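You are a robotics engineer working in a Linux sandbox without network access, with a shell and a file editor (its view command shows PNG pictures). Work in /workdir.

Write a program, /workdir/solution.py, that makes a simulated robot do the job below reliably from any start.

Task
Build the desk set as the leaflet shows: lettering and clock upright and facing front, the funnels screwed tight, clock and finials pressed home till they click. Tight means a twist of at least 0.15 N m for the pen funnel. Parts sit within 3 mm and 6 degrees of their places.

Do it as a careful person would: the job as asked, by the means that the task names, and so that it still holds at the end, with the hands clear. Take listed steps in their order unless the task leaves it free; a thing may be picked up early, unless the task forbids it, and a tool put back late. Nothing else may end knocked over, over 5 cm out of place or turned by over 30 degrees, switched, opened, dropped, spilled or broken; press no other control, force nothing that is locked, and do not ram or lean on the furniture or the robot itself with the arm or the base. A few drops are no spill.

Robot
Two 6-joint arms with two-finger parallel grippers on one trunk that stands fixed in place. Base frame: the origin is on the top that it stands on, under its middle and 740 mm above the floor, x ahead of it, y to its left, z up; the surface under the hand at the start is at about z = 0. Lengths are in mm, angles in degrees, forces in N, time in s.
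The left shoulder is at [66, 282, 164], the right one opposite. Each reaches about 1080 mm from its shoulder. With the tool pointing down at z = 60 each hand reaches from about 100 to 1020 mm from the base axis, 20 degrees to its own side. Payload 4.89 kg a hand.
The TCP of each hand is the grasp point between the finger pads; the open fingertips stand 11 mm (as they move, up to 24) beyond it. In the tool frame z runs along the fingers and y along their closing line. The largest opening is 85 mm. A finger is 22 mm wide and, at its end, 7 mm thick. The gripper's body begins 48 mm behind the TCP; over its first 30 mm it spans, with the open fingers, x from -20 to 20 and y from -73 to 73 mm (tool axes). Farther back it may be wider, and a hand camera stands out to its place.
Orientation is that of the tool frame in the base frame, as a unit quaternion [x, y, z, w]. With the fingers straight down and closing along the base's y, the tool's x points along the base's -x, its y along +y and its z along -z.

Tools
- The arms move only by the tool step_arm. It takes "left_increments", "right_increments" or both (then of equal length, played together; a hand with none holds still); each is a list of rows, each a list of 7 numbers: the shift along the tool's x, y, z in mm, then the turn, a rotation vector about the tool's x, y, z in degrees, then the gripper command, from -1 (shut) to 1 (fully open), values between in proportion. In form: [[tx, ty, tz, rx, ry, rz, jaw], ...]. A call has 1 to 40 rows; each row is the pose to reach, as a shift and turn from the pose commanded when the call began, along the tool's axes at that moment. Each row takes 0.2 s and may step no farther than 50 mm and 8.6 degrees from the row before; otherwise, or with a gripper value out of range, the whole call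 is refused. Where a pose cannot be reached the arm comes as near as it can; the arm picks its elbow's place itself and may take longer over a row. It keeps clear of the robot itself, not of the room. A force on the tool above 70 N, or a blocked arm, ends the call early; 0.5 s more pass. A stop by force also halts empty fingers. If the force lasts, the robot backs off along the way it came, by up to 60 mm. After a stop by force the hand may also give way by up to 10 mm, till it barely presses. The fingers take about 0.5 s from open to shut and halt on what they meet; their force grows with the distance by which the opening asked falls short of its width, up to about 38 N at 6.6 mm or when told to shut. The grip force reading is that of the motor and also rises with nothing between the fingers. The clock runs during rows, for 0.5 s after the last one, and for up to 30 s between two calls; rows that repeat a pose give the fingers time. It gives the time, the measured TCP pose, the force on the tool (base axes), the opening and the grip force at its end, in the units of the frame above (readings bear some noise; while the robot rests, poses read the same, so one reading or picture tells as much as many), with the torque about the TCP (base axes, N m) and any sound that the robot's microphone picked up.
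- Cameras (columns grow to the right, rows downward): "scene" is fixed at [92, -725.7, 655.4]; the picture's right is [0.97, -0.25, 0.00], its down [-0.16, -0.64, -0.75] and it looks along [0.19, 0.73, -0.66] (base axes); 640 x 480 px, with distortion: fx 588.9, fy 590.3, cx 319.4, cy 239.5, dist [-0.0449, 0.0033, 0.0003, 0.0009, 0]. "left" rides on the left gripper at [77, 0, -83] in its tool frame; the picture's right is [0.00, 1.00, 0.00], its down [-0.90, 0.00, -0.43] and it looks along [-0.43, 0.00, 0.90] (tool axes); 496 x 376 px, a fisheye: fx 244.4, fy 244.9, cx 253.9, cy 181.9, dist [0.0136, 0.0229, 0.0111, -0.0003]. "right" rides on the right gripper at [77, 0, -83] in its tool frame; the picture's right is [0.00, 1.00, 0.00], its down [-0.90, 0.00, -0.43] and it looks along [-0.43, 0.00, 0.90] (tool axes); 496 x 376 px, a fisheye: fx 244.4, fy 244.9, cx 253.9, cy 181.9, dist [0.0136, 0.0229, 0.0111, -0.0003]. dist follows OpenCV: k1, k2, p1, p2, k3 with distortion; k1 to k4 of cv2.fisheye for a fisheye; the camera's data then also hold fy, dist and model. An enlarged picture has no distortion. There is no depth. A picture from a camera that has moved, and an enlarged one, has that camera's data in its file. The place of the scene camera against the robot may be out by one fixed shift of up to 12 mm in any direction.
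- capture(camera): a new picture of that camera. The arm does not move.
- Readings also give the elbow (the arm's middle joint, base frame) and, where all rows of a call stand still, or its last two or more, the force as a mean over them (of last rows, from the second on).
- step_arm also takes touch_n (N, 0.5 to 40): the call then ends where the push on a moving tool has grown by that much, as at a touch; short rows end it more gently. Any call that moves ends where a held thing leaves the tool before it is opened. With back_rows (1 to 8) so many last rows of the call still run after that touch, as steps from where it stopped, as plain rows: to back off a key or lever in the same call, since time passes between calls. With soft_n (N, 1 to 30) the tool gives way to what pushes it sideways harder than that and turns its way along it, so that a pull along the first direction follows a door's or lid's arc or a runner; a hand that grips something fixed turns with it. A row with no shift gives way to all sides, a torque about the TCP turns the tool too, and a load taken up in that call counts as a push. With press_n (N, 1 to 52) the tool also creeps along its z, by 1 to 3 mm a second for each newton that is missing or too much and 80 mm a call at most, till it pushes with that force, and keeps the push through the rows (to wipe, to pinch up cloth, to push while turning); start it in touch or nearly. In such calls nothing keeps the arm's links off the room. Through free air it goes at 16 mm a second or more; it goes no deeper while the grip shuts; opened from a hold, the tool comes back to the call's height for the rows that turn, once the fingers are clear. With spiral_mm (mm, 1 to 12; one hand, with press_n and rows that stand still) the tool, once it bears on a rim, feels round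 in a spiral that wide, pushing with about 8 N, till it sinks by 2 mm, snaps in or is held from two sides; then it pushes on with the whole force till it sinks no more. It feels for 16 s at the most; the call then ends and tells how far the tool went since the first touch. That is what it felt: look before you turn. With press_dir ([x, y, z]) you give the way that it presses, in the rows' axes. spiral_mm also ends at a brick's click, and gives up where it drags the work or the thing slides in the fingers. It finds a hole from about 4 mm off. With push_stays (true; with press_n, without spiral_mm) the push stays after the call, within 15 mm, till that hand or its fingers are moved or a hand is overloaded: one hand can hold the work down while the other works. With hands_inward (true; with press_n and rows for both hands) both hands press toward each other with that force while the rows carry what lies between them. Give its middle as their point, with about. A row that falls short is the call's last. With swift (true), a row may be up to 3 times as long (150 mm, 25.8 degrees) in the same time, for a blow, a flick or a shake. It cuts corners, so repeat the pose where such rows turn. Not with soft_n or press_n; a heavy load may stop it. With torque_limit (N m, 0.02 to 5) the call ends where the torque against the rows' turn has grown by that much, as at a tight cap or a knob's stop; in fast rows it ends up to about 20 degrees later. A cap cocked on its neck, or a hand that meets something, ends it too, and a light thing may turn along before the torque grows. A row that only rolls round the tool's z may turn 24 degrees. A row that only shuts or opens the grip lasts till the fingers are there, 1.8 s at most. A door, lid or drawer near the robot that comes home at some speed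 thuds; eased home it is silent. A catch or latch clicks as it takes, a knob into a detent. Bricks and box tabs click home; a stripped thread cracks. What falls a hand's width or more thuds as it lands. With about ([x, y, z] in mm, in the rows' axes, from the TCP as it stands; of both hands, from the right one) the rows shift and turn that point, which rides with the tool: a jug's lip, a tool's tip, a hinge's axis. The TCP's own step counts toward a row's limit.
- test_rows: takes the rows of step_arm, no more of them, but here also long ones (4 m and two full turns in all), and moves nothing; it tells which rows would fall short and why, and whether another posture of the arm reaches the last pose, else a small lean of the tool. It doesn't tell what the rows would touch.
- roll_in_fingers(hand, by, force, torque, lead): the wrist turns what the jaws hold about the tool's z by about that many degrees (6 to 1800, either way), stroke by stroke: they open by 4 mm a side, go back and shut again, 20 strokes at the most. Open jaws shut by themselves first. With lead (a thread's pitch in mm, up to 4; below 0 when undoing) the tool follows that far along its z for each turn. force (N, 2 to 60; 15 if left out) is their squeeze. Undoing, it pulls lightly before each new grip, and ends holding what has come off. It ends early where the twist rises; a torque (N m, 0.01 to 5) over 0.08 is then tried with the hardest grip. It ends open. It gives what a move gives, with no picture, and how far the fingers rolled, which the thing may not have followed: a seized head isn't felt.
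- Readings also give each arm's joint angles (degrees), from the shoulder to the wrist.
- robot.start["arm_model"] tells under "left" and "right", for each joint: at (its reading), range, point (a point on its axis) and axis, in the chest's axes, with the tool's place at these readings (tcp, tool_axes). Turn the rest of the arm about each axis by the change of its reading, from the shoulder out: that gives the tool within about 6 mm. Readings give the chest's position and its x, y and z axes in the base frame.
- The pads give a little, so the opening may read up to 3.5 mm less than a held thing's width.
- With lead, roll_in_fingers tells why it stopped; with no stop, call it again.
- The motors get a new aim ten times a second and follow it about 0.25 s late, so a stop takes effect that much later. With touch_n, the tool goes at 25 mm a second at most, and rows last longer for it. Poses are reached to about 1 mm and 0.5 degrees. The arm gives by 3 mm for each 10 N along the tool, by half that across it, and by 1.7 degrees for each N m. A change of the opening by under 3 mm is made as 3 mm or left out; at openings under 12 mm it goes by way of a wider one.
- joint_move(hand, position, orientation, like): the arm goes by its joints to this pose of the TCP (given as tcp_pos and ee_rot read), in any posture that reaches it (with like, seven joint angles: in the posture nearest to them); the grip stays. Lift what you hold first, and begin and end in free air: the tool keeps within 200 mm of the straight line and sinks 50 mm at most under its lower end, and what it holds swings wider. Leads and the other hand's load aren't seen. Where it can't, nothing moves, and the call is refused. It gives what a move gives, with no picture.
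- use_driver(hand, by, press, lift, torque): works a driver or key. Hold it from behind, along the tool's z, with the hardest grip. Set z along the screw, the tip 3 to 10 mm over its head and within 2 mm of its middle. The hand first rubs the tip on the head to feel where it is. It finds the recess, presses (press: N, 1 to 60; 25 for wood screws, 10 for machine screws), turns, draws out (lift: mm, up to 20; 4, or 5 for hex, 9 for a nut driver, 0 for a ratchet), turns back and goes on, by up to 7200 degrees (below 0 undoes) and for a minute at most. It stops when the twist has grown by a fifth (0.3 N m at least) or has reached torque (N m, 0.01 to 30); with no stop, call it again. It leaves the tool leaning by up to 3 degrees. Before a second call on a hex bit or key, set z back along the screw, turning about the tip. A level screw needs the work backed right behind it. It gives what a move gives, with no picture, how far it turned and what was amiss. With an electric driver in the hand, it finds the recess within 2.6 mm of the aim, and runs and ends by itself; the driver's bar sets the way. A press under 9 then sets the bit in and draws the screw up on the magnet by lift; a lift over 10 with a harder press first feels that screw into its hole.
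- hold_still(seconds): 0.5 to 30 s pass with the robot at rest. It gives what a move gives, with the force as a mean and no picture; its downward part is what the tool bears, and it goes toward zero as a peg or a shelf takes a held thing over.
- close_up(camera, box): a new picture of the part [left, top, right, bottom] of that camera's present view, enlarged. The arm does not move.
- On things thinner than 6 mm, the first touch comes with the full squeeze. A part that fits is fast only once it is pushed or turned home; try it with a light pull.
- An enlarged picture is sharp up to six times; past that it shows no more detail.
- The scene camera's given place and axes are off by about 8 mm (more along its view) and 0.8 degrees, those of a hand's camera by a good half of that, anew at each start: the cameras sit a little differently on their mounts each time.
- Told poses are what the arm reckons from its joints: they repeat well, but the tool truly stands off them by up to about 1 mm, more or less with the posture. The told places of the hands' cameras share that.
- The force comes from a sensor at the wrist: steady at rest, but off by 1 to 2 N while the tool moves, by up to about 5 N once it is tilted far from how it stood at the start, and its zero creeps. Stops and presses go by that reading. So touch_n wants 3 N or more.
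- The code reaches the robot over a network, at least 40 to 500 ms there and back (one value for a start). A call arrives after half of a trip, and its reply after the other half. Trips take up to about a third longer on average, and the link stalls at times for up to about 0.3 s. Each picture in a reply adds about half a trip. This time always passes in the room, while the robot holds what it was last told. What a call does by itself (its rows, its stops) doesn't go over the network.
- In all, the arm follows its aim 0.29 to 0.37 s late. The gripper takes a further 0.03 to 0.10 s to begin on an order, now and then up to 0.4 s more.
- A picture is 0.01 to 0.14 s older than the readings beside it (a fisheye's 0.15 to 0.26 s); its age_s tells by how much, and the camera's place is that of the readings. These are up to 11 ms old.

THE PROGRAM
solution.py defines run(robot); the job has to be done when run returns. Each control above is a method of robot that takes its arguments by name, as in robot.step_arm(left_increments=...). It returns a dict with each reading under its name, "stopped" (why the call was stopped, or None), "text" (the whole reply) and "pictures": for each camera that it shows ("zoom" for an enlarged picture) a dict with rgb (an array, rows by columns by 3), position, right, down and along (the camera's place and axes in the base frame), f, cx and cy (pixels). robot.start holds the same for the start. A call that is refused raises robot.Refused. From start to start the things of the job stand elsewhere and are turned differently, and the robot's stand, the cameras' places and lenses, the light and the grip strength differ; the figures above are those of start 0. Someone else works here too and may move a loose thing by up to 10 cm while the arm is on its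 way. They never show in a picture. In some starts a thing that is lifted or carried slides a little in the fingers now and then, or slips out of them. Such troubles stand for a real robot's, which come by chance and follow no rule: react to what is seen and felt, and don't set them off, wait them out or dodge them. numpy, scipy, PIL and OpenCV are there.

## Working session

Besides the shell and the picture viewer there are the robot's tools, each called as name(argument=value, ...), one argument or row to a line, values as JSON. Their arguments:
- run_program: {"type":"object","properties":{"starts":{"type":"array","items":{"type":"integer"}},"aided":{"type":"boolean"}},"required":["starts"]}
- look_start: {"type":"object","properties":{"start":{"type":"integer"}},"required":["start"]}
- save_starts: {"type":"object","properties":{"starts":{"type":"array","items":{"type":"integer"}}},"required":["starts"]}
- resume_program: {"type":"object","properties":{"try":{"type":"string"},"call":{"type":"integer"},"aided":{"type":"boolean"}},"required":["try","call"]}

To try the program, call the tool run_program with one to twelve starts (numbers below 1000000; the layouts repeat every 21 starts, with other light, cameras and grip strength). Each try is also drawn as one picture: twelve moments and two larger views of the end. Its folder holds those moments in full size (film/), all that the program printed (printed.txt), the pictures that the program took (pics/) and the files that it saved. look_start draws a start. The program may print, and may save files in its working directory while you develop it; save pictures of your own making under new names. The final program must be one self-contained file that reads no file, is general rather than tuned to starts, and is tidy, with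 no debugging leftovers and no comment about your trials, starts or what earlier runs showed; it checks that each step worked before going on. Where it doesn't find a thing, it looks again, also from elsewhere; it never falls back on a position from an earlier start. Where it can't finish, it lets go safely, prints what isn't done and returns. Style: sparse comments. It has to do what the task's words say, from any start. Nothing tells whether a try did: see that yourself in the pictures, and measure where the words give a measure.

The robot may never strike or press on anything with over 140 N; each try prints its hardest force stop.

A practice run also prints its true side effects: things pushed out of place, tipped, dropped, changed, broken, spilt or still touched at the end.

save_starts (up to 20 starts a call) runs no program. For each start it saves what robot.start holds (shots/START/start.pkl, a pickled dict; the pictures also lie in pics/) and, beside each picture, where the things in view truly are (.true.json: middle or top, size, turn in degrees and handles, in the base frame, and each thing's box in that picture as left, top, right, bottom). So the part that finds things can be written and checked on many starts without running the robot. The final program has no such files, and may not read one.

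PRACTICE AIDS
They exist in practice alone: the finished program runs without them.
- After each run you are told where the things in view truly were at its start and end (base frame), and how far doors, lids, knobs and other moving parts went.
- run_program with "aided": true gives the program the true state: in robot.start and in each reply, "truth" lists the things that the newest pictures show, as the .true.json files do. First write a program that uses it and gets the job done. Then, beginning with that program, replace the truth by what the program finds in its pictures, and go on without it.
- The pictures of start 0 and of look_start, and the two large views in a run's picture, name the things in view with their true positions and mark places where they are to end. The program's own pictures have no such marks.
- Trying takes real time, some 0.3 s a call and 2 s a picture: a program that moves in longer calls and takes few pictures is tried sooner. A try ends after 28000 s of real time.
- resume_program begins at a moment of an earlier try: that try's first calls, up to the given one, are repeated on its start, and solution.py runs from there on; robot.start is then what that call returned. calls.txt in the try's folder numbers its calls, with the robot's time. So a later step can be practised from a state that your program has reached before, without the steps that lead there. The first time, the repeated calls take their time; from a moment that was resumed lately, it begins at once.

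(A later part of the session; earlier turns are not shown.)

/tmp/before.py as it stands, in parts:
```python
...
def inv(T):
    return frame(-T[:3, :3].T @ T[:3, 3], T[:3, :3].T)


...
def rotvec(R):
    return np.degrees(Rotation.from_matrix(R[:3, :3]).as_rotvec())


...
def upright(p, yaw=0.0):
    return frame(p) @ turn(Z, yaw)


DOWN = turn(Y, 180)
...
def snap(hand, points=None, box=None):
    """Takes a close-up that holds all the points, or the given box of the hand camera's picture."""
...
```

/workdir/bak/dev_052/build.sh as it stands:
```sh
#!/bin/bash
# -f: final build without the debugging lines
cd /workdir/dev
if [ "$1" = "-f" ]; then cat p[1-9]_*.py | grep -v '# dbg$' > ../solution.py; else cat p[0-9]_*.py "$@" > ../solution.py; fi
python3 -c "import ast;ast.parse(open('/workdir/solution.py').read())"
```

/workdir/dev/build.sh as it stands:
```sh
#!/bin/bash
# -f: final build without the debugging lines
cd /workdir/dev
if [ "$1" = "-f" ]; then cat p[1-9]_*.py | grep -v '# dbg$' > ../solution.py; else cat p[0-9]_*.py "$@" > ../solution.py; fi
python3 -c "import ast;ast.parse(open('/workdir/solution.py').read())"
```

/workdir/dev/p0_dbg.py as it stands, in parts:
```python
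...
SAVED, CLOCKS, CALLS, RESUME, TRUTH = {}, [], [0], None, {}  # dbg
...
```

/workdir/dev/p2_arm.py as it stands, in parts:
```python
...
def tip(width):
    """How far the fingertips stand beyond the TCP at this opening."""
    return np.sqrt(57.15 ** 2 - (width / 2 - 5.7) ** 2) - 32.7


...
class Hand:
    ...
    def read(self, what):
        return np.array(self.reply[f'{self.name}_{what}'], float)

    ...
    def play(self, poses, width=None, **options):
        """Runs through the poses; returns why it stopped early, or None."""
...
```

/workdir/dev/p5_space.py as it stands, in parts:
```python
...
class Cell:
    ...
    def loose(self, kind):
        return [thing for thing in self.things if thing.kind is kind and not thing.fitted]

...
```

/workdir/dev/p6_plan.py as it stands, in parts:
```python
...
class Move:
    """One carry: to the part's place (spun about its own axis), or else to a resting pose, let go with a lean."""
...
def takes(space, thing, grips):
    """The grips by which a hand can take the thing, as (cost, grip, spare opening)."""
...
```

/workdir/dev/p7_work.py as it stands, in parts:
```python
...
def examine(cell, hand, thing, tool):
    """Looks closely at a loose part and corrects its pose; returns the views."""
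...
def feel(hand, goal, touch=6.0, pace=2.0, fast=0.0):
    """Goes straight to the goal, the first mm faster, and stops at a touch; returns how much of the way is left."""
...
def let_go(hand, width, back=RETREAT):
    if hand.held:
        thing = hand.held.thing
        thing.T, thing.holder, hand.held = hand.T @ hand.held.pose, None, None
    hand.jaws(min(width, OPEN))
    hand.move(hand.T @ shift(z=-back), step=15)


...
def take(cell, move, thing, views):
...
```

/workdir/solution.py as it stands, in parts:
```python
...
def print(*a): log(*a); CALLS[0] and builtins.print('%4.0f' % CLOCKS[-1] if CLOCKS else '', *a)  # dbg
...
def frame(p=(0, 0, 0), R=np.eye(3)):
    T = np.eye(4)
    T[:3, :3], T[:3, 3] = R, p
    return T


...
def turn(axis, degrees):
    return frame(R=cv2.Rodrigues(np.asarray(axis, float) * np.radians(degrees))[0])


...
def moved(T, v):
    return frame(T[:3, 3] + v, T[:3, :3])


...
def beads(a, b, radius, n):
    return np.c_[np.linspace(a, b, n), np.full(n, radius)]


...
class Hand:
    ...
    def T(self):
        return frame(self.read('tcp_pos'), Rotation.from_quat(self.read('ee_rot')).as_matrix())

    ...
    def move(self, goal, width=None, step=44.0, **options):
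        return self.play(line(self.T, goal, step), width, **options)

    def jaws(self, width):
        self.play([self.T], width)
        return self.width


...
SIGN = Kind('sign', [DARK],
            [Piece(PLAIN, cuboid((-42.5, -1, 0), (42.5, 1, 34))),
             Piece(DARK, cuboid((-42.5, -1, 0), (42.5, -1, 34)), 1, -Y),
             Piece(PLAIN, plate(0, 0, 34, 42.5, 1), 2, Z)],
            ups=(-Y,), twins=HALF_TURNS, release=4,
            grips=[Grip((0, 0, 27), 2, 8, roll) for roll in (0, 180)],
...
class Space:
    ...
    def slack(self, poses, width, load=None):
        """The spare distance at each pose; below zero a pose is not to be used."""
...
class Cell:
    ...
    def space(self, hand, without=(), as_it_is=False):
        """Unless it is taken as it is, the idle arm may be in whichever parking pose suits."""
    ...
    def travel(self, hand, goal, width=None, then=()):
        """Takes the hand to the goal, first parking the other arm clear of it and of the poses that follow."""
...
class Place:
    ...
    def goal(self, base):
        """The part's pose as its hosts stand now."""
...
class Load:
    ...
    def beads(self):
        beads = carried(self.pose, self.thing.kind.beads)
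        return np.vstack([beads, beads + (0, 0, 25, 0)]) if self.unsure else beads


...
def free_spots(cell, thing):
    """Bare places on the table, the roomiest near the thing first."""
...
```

```bash
cd /workdir; cat > dev/x_sign.py <<'E'

_fit_part, DROPPED = fit_part, []
def fit_part(cell, move, thing, place):
    if thing.kind is SIGN and not DROPPED:
        DROPPED.append(1)
        hand = move.hand
        draw = np.random.default_rng(int(abs(cell.base.T[0, 3]) / 3) + SEED)
        where = WHERE[draw.integers(len(WHERE))]
        lean = draw.choice(LEANS)
        if where == 'lift':
            poses = [moved(hand.T, draw.uniform(0, 20) * Z + np.r_[draw.normal(0, 3, 2), 0]) @ turn(X, lean / 10)]
        elif where == 'way':
            f = draw.uniform(0.15, 0.95)
            p = hand.T[:3, 3] * (1 - f) + f * place.goal(cell.base)[:3, 3]
            poses = [frame(np.r_[p[:2], z], hand.T[:3, :3]) @ turn(Z, draw.uniform(-40, 40)) for z in (150, 170, 200, 230)]
        else:
            poses = [frame(spot + 70 * Z, hand.T[:3, :3]) @ turn(Z, draw.uniform(-40, 40)) @ turn(X, lean) for spot in free_spots(cell, thing)]
        for pose in poses:
            try:
                if cell.space(hand).slack(pose, 20, hand.held.beads()) < 2: continue
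                cell.travel(hand, pose)
                break
            except Trouble as t:
                print('mess', t)
        print('dropping', where, lean, hand.T[:3, 3].round())
        hand.jaws(12)
        hand.move(moved(hand.T, 30 * Z))
        hand.jaws(0)
    return _fit_part(cell, move, thing, place)
SEED, WHERE, LEANS = 0, ['table'], [20, -20]
TROUBLES = 6
SKIP = ('clock case', 'clock', 'finial', 'rosette', 'funnel', 'pen')
E
dev/build.sh x_sign.py; grep -n "def fit_part\|^_run\|^SEED" solution.py
```

```text
2522:def fit_part(cell, move, thing, place):
2682:_run = run  # dbg
2689:def fit_part(cell, move, thing, place):
2716:SEED, WHERE, LEANS = 0, ['table'], [20, -20]
```

run_program(
  starts=[69,71,73],
  aided=true,
)

```text
start 69: the program ran to its end; ended at 813 s after 367 calls; force stops 0; side effects: none; picture: runs/053_start69/film.png
truly, at the start (base frame, mm): marble base middle [275.0, -20.0, 20.0], turned -90.0 degrees; brass rosette middle [155.0, -130.0, 5.0], turned 92.0 degrees; desk pen middle [401.0, 274.0, 81.0], turned -73.0 degrees; slotted pillar middle [257.0, 233.0, 51.0], turned -73.0 degrees; brass rosette middle [392.0, -376.0, 5.0], turned 126.0 degrees; desk pen middle [418.0, 223.0, 81.0], turned -73.0 degrees; slotted pillar middle [273.0, 179.0, 51.0], turned -163.0 degrees; engraved sign middle [336.0, 227.0, 41.0], turned -73.0 degrees; clock case middle [420.0, -10.0, 11.0], turned 101.0 degrees; pen funnel middle [418.0, -219.0, 42.0], turned -86.0 degrees; ball finial middle [294.0, -235.0, 20.0], turned 37.0 degrees; pen funnel middle [422.0, -275.0, 42.0], turned -86.0 degrees; ball finial middle [282.0, -284.0, 25.0], turned -86.0 degrees; clock insert middle [139.0, -38.0,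 9.0], turned 92.0 degrees; desk set leaflet middle [613.0, -106.0, 133.0], turned -86.0 degrees; trim board middle [350.0, -251.0, 11.0], turned -86.0 degrees
truly, at the end (base frame, mm): marble base middle [275.0, -20.0, 20.0], turned -90.0 degrees; brass rosette middle [155.0, -130.0, 5.0], turned 92.0 degrees; desk pen middle [401.0, 274.0, 81.0], turned -74.0 degrees; slotted pillar middle [241.0, -66.0, 39.0], turned 90.0 degrees; brass rosette middle [392.0, -376.0, 5.0], turned 126.0 degrees; desk pen middle [418.0, 223.0, 81.0], turned -74.0 degrees; slotted pillar middle [241.0, 26.0, 39.0], turned -90.0 degrees; engraved sign middle [198.0, 369.0, 1.0], turned -99.0 degrees; clock case middle [420.0, -10.0, 11.0], turned 101.0 degrees; pen funnel middle [418.0, -219.0, 42.0], turned -86.0 degrees; ball finial middle [294.0, -235.0, 20.0], turned 37.0 degrees; pen funnel middle [422.0, -275.0, 42.0], turned -86.0 degrees; ball finial middle [282.0, -284.0, 25.0], turned -86.0 degrees; clock insert middle [139.0, -38.0, 9.0], turned 92.0 degrees; pen barrel middle [279.0, -469.0, 49.0], turned -90.0 degrees; pen barrel middle [239.0, -469.0, 49.0], turned -90.0 degrees
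 266 dropping table -20 [261. 360.  70.]
 271 Trying again: the sign slipped.
 362 Trying again: the sign did not come with the fingers.
 454 Trying again: the sign slipped.
 554 Trying again: the sign did not come with the fingers.
 628 Trying again: the sign is not where it was.
 715 Trying again: the sign did not come with the fingers.
 806 Trying again: the sign did not come with the fingers.
 813 Not done: clock case, clock, sign, finial, finial, rosette, rosette, funnel, funnel, pen, pen.

start 71: the program ran to its end; ended at 874 s after 394 calls; force stops 0; side effects: none; picture: runs/053_start71/film.png
truly, at the start (base frame, mm): marble base middle [193.0, -59.0, 20.0], turned 86.0 degrees; brass rosette middle [381.0, -363.0, 14.0], turned -98.0 degrees; desk pen middle [388.0, 242.0, 81.0], turned -70.0 degrees; slotted pillar middle [247.0, 192.0, 51.0], turned -70.0 degrees; brass rosette middle [166.0, -310.0, 5.0], turned 95.0 degrees; desk pen middle [409.0, 192.0, 81.0], turned -70.0 degrees; slotted pillar middle [266.0, 139.0, 51.0], turned -160.0 degrees; engraved sign middle [327.0, 191.0, 41.0], turned -70.0 degrees; clock case middle [340.0, -104.0, 11.0], turned 19.0 degrees; pen funnel middle [423.0, -264.0, 42.0], turned -78.0 degrees; ball finial middle [287.0, -294.0, 25.0], turned -78.0 degrees; pen funnel middle [435.0, -319.0, 42.0], turned -78.0 degrees; ball finial middle [286.0, -364.0, 19.0], turned -155.0 degrees; clock insert middle [438.0, 31.0, 9.0], turned 10.0 degrees; pen refill middle [400.0, -572.0, 55.0], turned -90.0 degrees; pen barrel middle [399.0, -519.0, 49.0], turned -90.0 degrees
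truly, at the end (base frame, mm): marble base middle [193.0, -59.0, 20.0], turned 86.0 degrees; brass rosette middle [381.0, -363.0, 14.0], turned -98.0 degrees; desk pen middle [388.0, 242.0, 81.0], turned -70.0 degrees; slotted pillar middle [230.0, -16.0, 39.0], turned -94.0 degrees; brass rosette middle [166.0, -310.0, 5.0], turned 95.0 degrees; desk pen middle [409.0, 192.0, 81.0], turned -70.0 degrees; slotted pillar middle [223.0, -108.0, 39.0], turned 86.0 degrees; engraved sign middle [151.0, 198.0, 1.0], turned -51.0 degrees; clock case middle [340.0, -104.0, 11.0], turned 19.0 degrees; pen funnel middle [423.0, -264.0, 42.0], turned -78.0 degrees; ball finial middle [287.0, -294.0, 25.0], turned -78.0 degrees; pen funnel middle [435.0, -319.0, 42.0], turned -78.0 degrees; ball finial middle [286.0, -364.0, 19.0], turned -155.0 degrees; clock insert middle [438.0, 31.0, 9.0], turned 10.0 degrees; pen barrel middle [279.0, -519.0, 49.0], turned -90.0 degrees; pen barrel middle [239.0, -519.0, 49.0], turned -90.0 degrees
 284 dropping table 20 [129. 178.  70.]
 289 Trying again: the sign slipped.
 409 Trying again: the sign did not come with the fingers.
 493 Trying again: the sign is not where it was.
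 602 Trying again: the sign did not come with the fingers.
 686 Trying again: the sign is not where it was.
 774 Trying again: the sign did not come with the fingers.
 869 Trying again: the sign did not come with the fingers.
 874 Not done: clock case, clock, sign, finial, finial, rosette, rosette, funnel, funnel, pen, pen.

start 73: the program ran to its end; ended at 834 s after 384 calls; force stops 0; side effects: none; picture: runs/053_start73/film.png
truly, at the start (base frame, mm): marble base middle [217.0, -59.0, 20.0], turned -98.0 degrees; brass rosette middle [328.0, -125.0, 5.0], turned 180.0 degrees; desk pen middle [403.0, 231.0, 81.0], turned -74.0 degrees; slotted pillar middle [258.0, 193.0, 51.0], turned -74.0 degrees; brass rosette middle [478.0, -356.0, 5.0], turned 166.0 degrees; desk pen middle [419.0, 179.0, 81.0], turned -74.0 degrees; slotted pillar middle [273.0, 139.0, 51.0], turned -164.0 degrees; engraved sign middle [338.0, 186.0, 41.0], turned -74.0 degrees; clock case middle [411.0, -191.0, 11.0], turned 80.0 degrees; pen funnel middle [362.0, -288.0, 42.0], turned -77.0 degrees; ball finial middle [205.0, -312.0, 20.0], turned 145.0 degrees; pen funnel middle [375.0, -342.0, 42.0], turned -77.0 degrees; ball finial middle [239.0, -375.0, 25.0], turned -77.0 degrees; clock insert middle [370.0, 16.0, 9.0], turned 96.0 degrees; desk set leaflet middle [616.0, -30.0, 133.0], turned -87.0 degrees; pen barrel middle [399.0, -519.0, 49.0], turned -90.0 degrees
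truly, at the end (base frame, mm): marble base middle [217.0, -59.0, 20.0], turned -98.0 degrees; brass rosette middle [328.0, -125.0, 5.0], turned 180.0 degrees; desk pen middle [402.0, 235.0, 81.0], turned -75.0 degrees; slotted pillar middle [176.0, -99.0, 39.0], turned 83.0 degrees; brass rosette middle [478.0, -356.0, 5.0], turned 166.0 degrees; desk pen middle [419.0, 179.0, 81.0], turned -75.0 degrees; slotted pillar middle [189.0, -8.0, 39.0], turned -98.0 degrees; engraved sign middle [182.0, -53.0, 43.0], turned -98.0 degrees; clock case middle [411.0, -191.0, 11.0], turned 80.0 degrees; pen funnel middle [362.0, -288.0, 42.0], turned -77.0 degrees; ball finial middle [205.0, -312.0, 20.0], turned 145.0 degrees; pen funnel middle [375.0, -342.0, 42.0], turned -77.0 degrees; ball finial middle [239.0, -375.0, 25.0], turned -77.0 degrees; clock insert middle [370.0, 16.0, 9.0], turned 96.0 degrees; desk set rack middle [337.0, 187.0, 18.0], turned -75.0 degrees; trim board middle [301.0, -331.0, 11.0], turned -77.0 degrees
 267 dropping table -20 [312. 334.  70.]
 272 Trying again: the sign slipped.
 362 Trying again: the sign did not come with the fingers.
 429 Trying again: the sign is not where it was.
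 530 Trying again: the sign did not come with the fingers.
 639 Trying again: the sign did not come with the fingers.
```

```bash
cd /workdir; for s in 69 71 73; do echo == $s; sed -n '/dropping/,$p' runs/053_start$s/log.txt | grep -vE "verify pillar|  base |ckpt|corner|upper" | sed -E "s/found \[.*\('sign', ([^)]*)\).*/found sign \1/" | cut -c1-130 | head -$([ $s = 73 ] && echo 70 || echo 36); done
```

```text
== 69
 266 dropping table -20 [261. 360.  70.]
 271 Trying again: the sign slipped.
 304 found sign 273, 358, -1
 343   examined sign right [0.87, 0.96, 0.87] [ 1.04 -2.03  1.79]
 343   marks [ 3.    0.   -1.49  0.  ]
 343   at [274.3  355.55   0.84] axis [ 0.95 -0.32 -0.01] yaw -108.4 True
 343 sign right tilt 90 to [289.6  179.45  37.  ]
 353   pre-grasp [-0.53  0.1  -0.69 -0.29 -0.01  0.03]
 356   feel  left 0.46 off [ 0.1   0.34 -0.47  0.05  0.04  0.27] F [ 0.2 -0.4 -0.1] 
 358   width 0.0 29.8 F [-0.3 -1.3  6.8]
 358   not taken None 0.0
 362 Trying again: the sign did not come with the fingers.
 398 found sign 255, 365, -1
 438   examined sign right [0.92, 0.99, 0.99, 0.95] [ 1.45 -2.54  2.18]
 438   marks [ 3.   0.  -1.5  0. ]
 438   at [256.23 362.73   0.99] axis [ 0.95 -0.32 -0.01] yaw -108.8 True
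 438 sign right tilt 90 to [289.47 179.41  37.  ]
 445   pre-grasp [-0.07  0.15 -0.78 -0.27 -0.01  0.1 ]
 448   feel  left 0.74 off [-0.89 -0.51 -0.78 -0.06  0.07  0.1 ] F [-0.2 -0.9 -0.5] 
 450   width 33.1 39.5 F [ 0.1 -1.2  2.3]
 454 Trying again: the sign slipped.
 490 found sign 235, 362, -1
 530   examined sign right [1.0, 1.0, 1.0, 1.0] [ 0.96 -2.46  2.07]
 530   marks [ 0.   3.   0.  -1.4]
 530   at [235.65 359.41   0.67] axis [ 0.96 -0.29 -0.  ] yaw -106.6 True
 530 sign right tilt 90 to [289.39 179.52  37.  ]
 544   pre-grasp [-0.81 -0.15 -0.43 -0.27 -0.01  0.18]
 548   feel  left 0.65 off [-0.47 -0.43 -0.7   0.33 -0.11 -0.12] F [ 0.7 -1.  -0.6] 
 550   width 0.0 29.8 F [ 0.2 -2.5  6.5]
 550   not taken None 0.0
 554 Trying again: the sign did not come with the fingers.
 588 found sign 335, 228, 41
 628   examined sign left [np.float64(0.21)] [-6.33 -4.91 -0.05]
 628 Trying again: the sign is not where it was.
 656 found sign 227, 363, 1
 695   examined sign right [1.0, 0.99, 0.99, 0.99] [ 1.1  -0.18  1.15]
== 71
 284 dropping table 20 [129. 178.  70.]
 289 Trying again: the sign slipped.
 330 found sign 128, 176, 0
 375   examined sign left [0.97] [ 0.54 -0.05  0.91]
 375   marks [ 0.   -2.09  0.   -2.02]
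 375   at [128.1  175.68   0.83] axis [-0.69 -0.72  0.  ] yaw -43.8 True
 391   examined sign right [0.95] [-1.51 -0.38  0.77]
 391   marks [ 0.   -1.97  0.   -1.79]
 391   at [126.66 175.31   1.37] axis [-0.69 -0.72  0.  ] yaw -43.6 True
 391 sign right tilt 90 to [284.44 141.05  37.  ]
 400   pre-grasp [ 0.26 -0.11  0.05 -0.09 -0.04  0.21]
 403   feel  left 0.47 off [-0.02  0.22 -0.44 -0.07  0.28 -0.35] F [0.4 0.1 0.2] 
 405   width 0.0 14.0 F [-1.  -1.5  5.8]
 405   not taken None 0.0
 409 Trying again: the sign did not come with the fingers.
 447 found sign 326, 192, 41
 493   examined sign left [np.float64(0.0)] [-4.76 -0.5  -4.89]
 493 Trying again: the sign is not where it was.
 523 found sign 133, 181, 0
 567   examined sign left [0.98] [ 0.47 -0.43  1.49]
 567   marks [ 0.   -2.24  0.   -1.82]
 567   at [133.11 180.3    1.16] axis [-0.72 -0.7   0.  ] yaw -45.7 True
 584   examined sign right [0.97] [-1.5  -0.7   0.35]
 584   marks [ 0.   -1.97  0.   -1.99]
 584   at [131.67 179.63   1.29] axis [-0.71 -0.7   0.  ] yaw -45.5 True
 584 sign right tilt 90 to [284.01 141.04  37.  ]
 592   pre-grasp [-0.01 -0.28 -0.2  -0.11 -0.01 -0.1 ]
 596   feel  left 0.48 off [-0.12  0.08 -0.48  0.19 -0.29  0.13] F [-0.9  0.1  0. ] 
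 598   width 0.0 14.0 F [-0.8 -0.2  7.6]
 598   not taken None 0.0
 602 Trying again: the sign did not come with the fingers.
 640 found sign 326, 192, 41
 686   examined sign left [np.float64(0.23)] [-0.2  -0.08  0.09]
 686 Trying again: the sign is not where it was.
 716 found sign 136, 185, 1
 757   examined sign right [0.97] [-0.82 -0.81  0.48]
== 73
 267 dropping table -20 [312. 334.  70.]
 272 Trying again: the sign slipped.
 304 found sign 315, 336, -1
 342   examined sign left [0.89, 0.9, 0.9, 0.88] [ 0.54 -0.74  0.18]
 342   marks [ 3.    0.   -1.53  0.  ]
 342   at [315.14 334.96  -0.27] axis [ 0.97  0.23 -0.01] yaw -76.9 True
 342 sign left tilt 90 to [289.59 138.57  37.  ]
 352   pre-grasp [ 0.7   0.21 -0.42 -0.27  0.    0.03]
 356   feel  left -0.15 off [ 0.42  0.37  0.11 -0.04 -0.27 -0.18] F [0.1 0.2 0.2] 
 358   width 0.0 20.9 F [ 0.2  0.4 11.9]
 358   not taken None 0.0
 362 Trying again: the sign did not come with the fingers.
 390 found sign 335, 186, 41
 429   examined sign left [np.float64(0.02)] [-0.87 -0.62 -0.05]
 429 Trying again: the sign is not where it was.
 454 found sign 302, 332, 0
 493   examined sign left [0.88, 0.88, 0.88, 0.86] [ 0.7  -0.46  0.02]
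 493   marks [ 3.    0.   -1.54  0.  ]
 493   at [302.36 331.82  -0.14] axis [ 0.97  0.24 -0.01] yaw -76.2 True
 510   examined sign right [0.85, 0.85, 0.85, 0.84] [ 0.57 -0.47  1.42]
 510   marks [ 4.2   0.   -1.56  0.  ]
 510   at [303.04 331.37   1.08] axis [ 0.97  0.24 -0.01] yaw -76.3 True
 510 sign right tilt 90 to [289.65 138.48  37.  ]
 520   pre-grasp [ 0.49  0.08 -0.94 -0.29  0.   -0.04]
 524   feel  left 0.61 off [ 0.11 -0.06 -0.6  -0.12 -0.17  0.25] F [ 0.   0.  -0.5] 
 526   width 0.0 21.0 F [-0.5 -1.1  5.6]
 526   not taken None 0.0
 530 Trying again: the sign did not come with the fingers.
 563 found sign 292, 331, 0
 602   examined sign left [0.92, 0.94, 0.94, 0.91] [ 1.08 -0.38  0.26]
 602   marks [ 3.    0.   -1.54  0.  ]
 602   at [292.82 330.23  -0.14] axis [ 0.97  0.25 -0.01] yaw -75.7 True
 620   examined sign right [0.88, 0.88, 0.82] [ 0.34 -0.58  1.33]
 620   marks [ 4.2   0.   -1.57  0.  ]
 620   at [293.23 329.64   0.99] axis [ 0.97  0.25 -0.  ] yaw -75.7 True
 620 sign right tilt 90 to [289.71 138.33  37.  ]
 629   pre-grasp [-1.02 -0.18 -0.61 -0.24  0.02 -0.15]
 633   feel  left -0.36 off [-0.6  -0.29  0.27  0.   -0.15 -0.12] F [-0.3  0.  -0.2] 
 635   width 0.0 21.0 F [0.7 1.  7. ]
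 635   not taken None 0.0
 639 Trying again: the sign did not come with the fingers.
 674 found sign 285, 329, 2
 713   examined sign right [0.89, 0.86, 0.86] [ 0.58 -0.71  0.69]
 713   marks [ 0.    3.    0.   -1.37]
 713   at [286.3  328.5    1.02] axis [ 0.97  0.25 -0.  ] yaw -75.7 True
 713 sign right tilt 90 to [289.5 138.4  37. ]
 720   pre-grasp [-0.01  0.27 -0.61 -0.19  0.01 -0.08]
 724   feel  left 0.43 off [-0.22 -0.46 -0.45  0.01  0.17  0.07] F [ 0.   0.4 -1.5] 
 725   width 34.0 30.6 F [-0.5  0.6  0.2]
 743   feel  left 0.40 off [ 0.25 -0.22 -0.34 -0.17  0.01 -0.36] F [ 0.4  0.5 -0.5] 
 765   examined sign right [0.88, 0.89, 0.89, 0.89] [-0.28 -0.64 -0.47]
 765   marks [-1.58  0.    3.    0.  ]
 765   at [293.93 121.45  36.5 ] axis [ 0.27 -0.96 -0.01] yaw -164.1 True
 765 sign right tilt 0 to place
 774   pre-grasp [-0.59 -0.5  -0.61 -0.44  0.11 -0.27]
 778   feel  left -0.23 off [-0.85  0.13  0.18  0.14 -0.    0.18] F [ 1.3  1.  -4.4] 
 780   width 2.0 24.7 F [ 1.   0.4 -4.3]
 786   host [ 0.25 -0.25 -0.03 -0.03 -0.34  0.17] share 0.76
 786   host [ 0.18  0.03 -0.04  0.   -0.11 -0.06] share 0.78
 788   sign load [ 0.35 -0.17] swing, slide [-0.13 -0.06] share 1.00
 788   host [ 0.25 -0.54 -0.03 -0.23 -0.49 -0.21] share 0.51
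 788   host [ 0.09  0.02 -0.04 -0.   -0.15 -0.28] share 0.75
 798   feel stopped in row 31  left 16.62 off [  0.    -0.35 -16.62  -0.05   0.28  -0.29] F [ 0.   0.4 -1. ] 
 799   gauge 1.1221189601502068
 799   sign load [-0.   -0.36] swing, slide [-0.07 -0.26] share 1.00
 803   host [ 0.23 -0.19 -0.03 -0.05 -0.47 -0.06] share 0.39
 803   host [-0.02 -0.2  -0.13 -0.14 -0.16 -0.21] share 0.82
 806   host [ 0.26  0.37 -0.02  0.17 -0.44  0.41] share 0.51
 806   host [-0.02 -0.2  -0.14 -0.12 -0.19 -0.26] share 0.78
 809   dip None [40.99  0.38 -3.72] [-0.1 -0.5 -1.2] [ 0.11 -0.02  0.02]
```

```bash
cd /workdir; cat > dev/x_pinch.py <<'E'

def make_room(cell):
    thing = cell.loose(SIGN)[0]
    hand = cell.hands[0]
    views = examine(cell, hand, thing, DOWN)
    cost, grip, spare = min(takes(cell.space(hand, [thing]), thing, SIGN.grips), key=lambda t: t[0])
    take(cell, Move(hand, grip, spare), thing, views)
    R = hand.T[:3, :3]
    for spot in free_spots(cell, thing):
        pose = frame(spot + 55 * Z, R) @ turn(X, 20)
        if cell.space(hand).slack(np.array([pose, frame(spot + 24 * Z, R)]), 60).min() > 0 or cell.space(hand).slack(np.array([pose, frame(spot + 30 * Z, R)]), 85).min() > 5: break
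    cell.travel(hand, pose)
    let_go(hand, 14, 30)
    cell.things.remove(thing)
    def true():
        snap(hand, box=(100, 40, 400, 340))
        t = next(t for t in TRUTH['last'] if 'sign' in t['name'])
        return np.array(t['centre'], float), t['yaw']
    cell.travel(hand, frame(spot + 90 * Z, R), 60)
    for depth, stages in TRIALS:
        at, yaw = true()
        T = min((upright(np.r_[at[:2], 0], yaw + a) @ DOWN for a in (0, 180)), key=lambda T: np.linalg.norm(rotvec(inv(T) @ hand.T)))
        goal = moved(T, Z * (tip(34) - depth))
        hand.move(moved(goal, 12 * Z), 43)
        feel(hand, goal, 12)
        z = hand.T[2, 3] - tip(34)
        for w in stages: hand.jaws(w)
        w, g, F = hand.width, hand.read('grasp_force'), hand.read('force')[2]
        why = hand.move(moved(goal, 25 * Z), step=5)
        why = why or hand.play([moved(goal, 60 * Z + 20 * X) @ turn(Z, 10), moved(goal, 60 * Z - 20 * Y), moved(goal, 60 * Z)])
        at2, _ = true()
        print('depth', depth, stages, 'tip %.2f width %.1f grip %.1f F %.1f' % (z, w, g, F), 'then', hand.width, at2[2], why and why[:30])
        if at2[2] > 10:
            hand.move(moved(goal, (depth + 1) * Z), step=10)
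        hand.jaws(50)
        hand.move(moved(goal, 70 * Z))
    raise SystemExit
TRIALS = [(d, s) for s in ((33,), (31.5,), (37, 32.5), (36, 0)) for d in (-0.6, 0.3, 1.3, 2.5)] * 2
E
dev/build.sh x_pinch.py
```

```text
(no output)
```

run_program(
  starts=[69],
  aided=true,
)

```text
start 69: the program ran to its end; ended at 594 s after 366 calls; force stops 0; side effects: none; picture: runs/054_start69/film.png
truly, at the start (base frame, mm): marble base middle [275.0, -20.0, 20.0], turned -90.0 degrees; brass rosette middle [155.0, -130.0, 5.0], turned 92.0 degrees; desk pen middle [401.0, 274.0, 81.0], turned -73.0 degrees; slotted pillar middle [257.0, 233.0, 51.0], turned -73.0 degrees; brass rosette middle [392.0, -376.0, 5.0], turned 126.0 degrees; desk pen middle [418.0, 223.0, 81.0], turned -73.0 degrees; slotted pillar middle [273.0, 179.0, 51.0], turned -163.0 degrees; engraved sign middle [336.0, 227.0, 41.0], turned -73.0 degrees; clock case middle [420.0, -10.0, 11.0], turned 101.0 degrees; pen funnel middle [418.0, -219.0, 42.0], turned -86.0 degrees; ball finial middle [294.0, -235.0, 20.0], turned 37.0 degrees; pen funnel middle [422.0, -275.0, 42.0], turned -86.0 degrees; ball finial middle [282.0, -284.0, 25.0], turned -86.0 degrees; clock insert middle [139.0, -38.0, 9.0], turned 92.0 degrees; desk set leaflet middle [613.0, -106.0, 133.0], turned -86.0 degrees; trim board middle [350.0, -251.0, 11.0], turned -86.0 degrees
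truly, at the end (base frame, mm): marble base middle [275.0, -20.0, 20.0], turned -90.0 degrees; brass rosette middle [155.0, -130.0, 5.0], turned 92.0 degrees; desk pen middle [401.0, 274.0, 81.0], turned -73.0 degrees; slotted pillar middle [257.0, 233.0, 51.0], turned -73.0 degrees; brass rosette middle [392.0, -376.0, 5.0], turned 126.0 degrees; desk pen middle [418.0, 223.0, 81.0], turned -73.0 degrees; slotted pillar middle [273.0, 179.0, 51.0], turned -163.0 degrees; engraved sign middle [308.0, 375.0, 1.0], turned -70.0 degrees; clock case middle [420.0, -10.0, 11.0], turned 101.0 degrees; pen funnel middle [418.0, -219.0, 42.0], turned -86.0 degrees; ball finial middle [294.0, -235.0, 20.0], turned 37.0 degrees; pen funnel middle [422.0, -275.0, 42.0], turned -86.0 degrees; ball finial middle [282.0, -284.0, 25.0], turned -86.0 degrees; clock insert middle [139.0, -38.0, 9.0], turned 92.0 degrees; desk set rack middle [337.0, 227.0, 18.0], turned -73.0 degrees; pen barrel middle [279.0, -469.0, 49.0], turned -90.0 degrees
 -0.6 (31.5,) tip 0.68 width 31.7 grip 0.1 F 2.1 then 31.7 1.0 None
 245 depth 0.3 (31.5,) tip -1.12 width 32.0 grip 0.5 F 6.0 then 31.7 1.0 None
 256 depth 1.3 (31.5,) tip -1.52 width 29.9 grip 4.3 F 8.6 then 31.7 1.0 stopped in row 4 (left hand): 
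 269 depth 2.5 (31.5,) tip -1.62 width 32.4 grip 2.8 F 9.7 then 31.7 1.0 None
 284 depth -0.6 (37, 32.5) tip 0.88 width 32.8 grip 0.2 F 2.9 then 32.8 1.0 None
 299 depth 0.3 (37, 32.5) tip -0.52 width 32.8 grip 0.1 F 4.4 then 32.8 1.0 None
 314 depth 1.3 (37, 32.5) tip -1.52 width 32.8 grip 1.0 F 6.8 then 32.4 1.0 None
 326 depth 2.5 (37, 32.5) tip -1.32 width 30.2 grip 6.3 F 11.0 then 32.8 1.0 stopped in row 4 (left hand): 
 338 depth -0.6 (36, 0) tip -0.32 width 0.0 grip 30.0 F 5.5 then 0.0 1.0 stopped in row 4 (left hand): 
 351 depth 0.3 (36, 0) tip -0.42 width 0.0 grip 29.6 F 8.2 then 0.0 1.0 stopped in row 4 (left hand): 
 364 depth 1.3 (36, 0) tip -1.02 width 0.0 grip 30.2 F 12.9 then 0.0 1.0 stopped in row 4 (left hand): 
 377 depth 2.5 (36, 0) tip -1.22 width 0.0 grip 29.8 F 14.0 then 0.0 1.0 stopped in row 5 (left hand): 
 391 depth -0.6 (33,) tip 0.38 width 33.5 grip 0.2 F 0.3 then 33.5 1.0 None
 405 depth 0.3 (33,) tip -0.22 width 33.5 grip 0.1 F 1.7 then 33.5 1.0 None
 418 depth 1.3 (33,) tip -1.32 width 33.5 grip 1.3 F 5.3 then 33.5 1.0 None
 432 depth 2.5 (33,) tip -1.32 width 33.8 grip 1.3 F 7.0 then 33.5 1.0 None
 445 depth -0.6 (31.5,) tip 0.08 width 32.0 grip 1.4 F 2.6 then 31.7 1.0 None
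 458 depth 0.3 (31.5,) tip -0.52 width 31.7 grip 1.0 F 3.9 then 31.7 1.0 None
 472 depth 1.3 (31.5,) tip -0.72 width 31.7 grip 1.2 F 7.1 then 31.7 1.0 None
 482 depth 2.5 (31.5,) tip -1.32 width 29.2 grip 5.5 F 11.3 then 31.7 1.0 stopped in row 4 (left hand): 
 498 depth -0.6 (37, 32.5) tip 0.48 width 32.8 grip 0.3 F 1.8 then 32.8 1.0 None
 513 depth 0.3 (37, 32.5) tip -0.32 width 32.8 grip 0.1 F 3.0 then 32.8 1.0 None
 525 depth 1.3 (37, 32.5) tip -1.32 width 29.5 grip 5.0 F 7.5 then 32.4 1.0 stopped in row 4 (left hand): 
 540 depth 2.5 (37, 32.5) tip -1.32 width 32.8 grip 3.4 F 8.8 then 32.0 1.0 None
 552 depth -0.6 (36, 0) tip 0.68 width 0.0 grip 29.9 F 4.2 then 0.0 1.0 stopped in row 4 (left hand): 
 565 depth 0.3 (36, 0) tip -0.62 width 0.0 grip 30.2 F 7.6 then 0.0 1.0 stopped in row 4 (left hand): 
 578 depth 1.3 (36, 0) tip -1.42 width 0.0 grip 29.8 F 11.0 then 0.0 1.0 stopped in row 4 (left hand): 
 590 depth 2.5 (36, 0) tip -0.22 width 0.0 grip 30.1 F 7.7 then 0.0 1.0 stopped in row 4 (left hand):
```

```bash
cd /workdir; ls dev; ls runs | tail -20; cat dev/x_pinch.py
```

```text
an4.py
an5.py
brief.sh
build.sh
ck.py
dims.py
ed.py
fake.py
lint.py
load.py
mkloads.py
mksigns.py
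mont.py
ov.py
p0_dbg.py
p1_core.py
p2_arm.py
p3_view.py
p4_kinds.py
p4_sight.py
p4_tfind.py
p5_space.py
p6_plan.py
p7_work.py
p8_dbg.py
resume.sh
show.py
signs.pkl
signs.py
tclock.py
tfind.py
tgaps.py
tledge.py
tledge2.py
tletters.py
tload.py
tpen.py
tplan.py
tplan2.py
tplan3.py
tsign2.py
why.py
x1.py
x2.py
x3.py
x4.py
x5.py
x6.py
x7.py
x8.py
x9.py
x_a.py
x_b.py
x_go.py
x_m1.py
x_mess.py
x_pinch.py
x_sign.py
xlib.py
xlib2.py
050_start65
050_start66
050_start67
051_start55
052_start68
052_start69
052_start70
052_start71
052_start72
052_start73
052_start74
052_start75
052_start76
052_start77
052_start78
052_start79
053_start69
053_start71
053_start73
054_start69

def make_room(cell):
    thing = cell.loose(SIGN)[0]
    hand = cell.hands[0]
    views = examine(cell, hand, thing, DOWN)
    cost, grip, spare = min(takes(cell.space(hand, [thing]), thing, SIGN.grips), key=lambda t: t[0])
    take(cell, Move(hand, grip, spare), thing, views)
    R = hand.T[:3, :3]
    for spot in free_spots(cell, thing):
        pose = frame(spot + 55 * Z, R) @ turn(X, 20)
        if cell.space(hand).slack(np.array([pose, frame(spot + 24 * Z, R)]), 60).min() > 0 or cell.space(hand).slack(np.array([pose, frame(spot + 30 * Z, R)]), 85).min() > 5: break
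    cell.travel(hand, pose)
    let_go(hand, 14, 30)
    cell.things.remove(thing)
    def true():
        snap(hand, box=(100, 40, 400, 340))
        t = next(t for t in TRUTH['last'] if 'sign' in t['name'])
        return np.array(t['centre'], float), t['yaw']
    cell.travel(hand, frame(spot + 90 * Z, R), 60)
    for depth, stages in TRIALS:
        at, yaw = true()
        T = min((upright(np.r_[at[:2], 0], yaw + a) @ DOWN for a in (0, 180)), key=lambda T: np.linalg.norm(rotvec(inv(T) @ hand.T)))
        goal = moved(T, Z * (tip(34) - depth))
        hand.move(moved(goal, 12 * Z), 43)
        feel(hand, goal, 12)
        z = hand.T[2, 3] - tip(34)
        for w in stages: hand.jaws(w)
        w, g, F = hand.width, hand.read('grasp_force'), hand.read('force')[2]
        why = hand.move(moved(goal, 25 * Z), step=5)
        why = why or hand.play([moved(goal, 60 * Z + 20 * X) @ turn(Z, 10), moved(goal, 60 * Z - 20 * Y), moved(goal, 60 * Z)])
        at2, _ = true()
        print('depth', depth, stages, 'tip %.2f width %.1f grip %.1f F %.1f' % (z, w, g, F), 'then', hand.width, at2[2], why and why[:30])
        if at2[2] > 10:
            hand.move(moved(goal, (depth + 1) * Z), step=10)
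        hand.jaws(50)
        hand.move(moved(goal, 70 * Z))
    raise SystemExit
TRIALS = [(d, s) for s in ((33,), (31.5,), (37, 32.5), (36, 0)) for d in (-0.6, 0.3, 1.3, 2.5)] * 2
```

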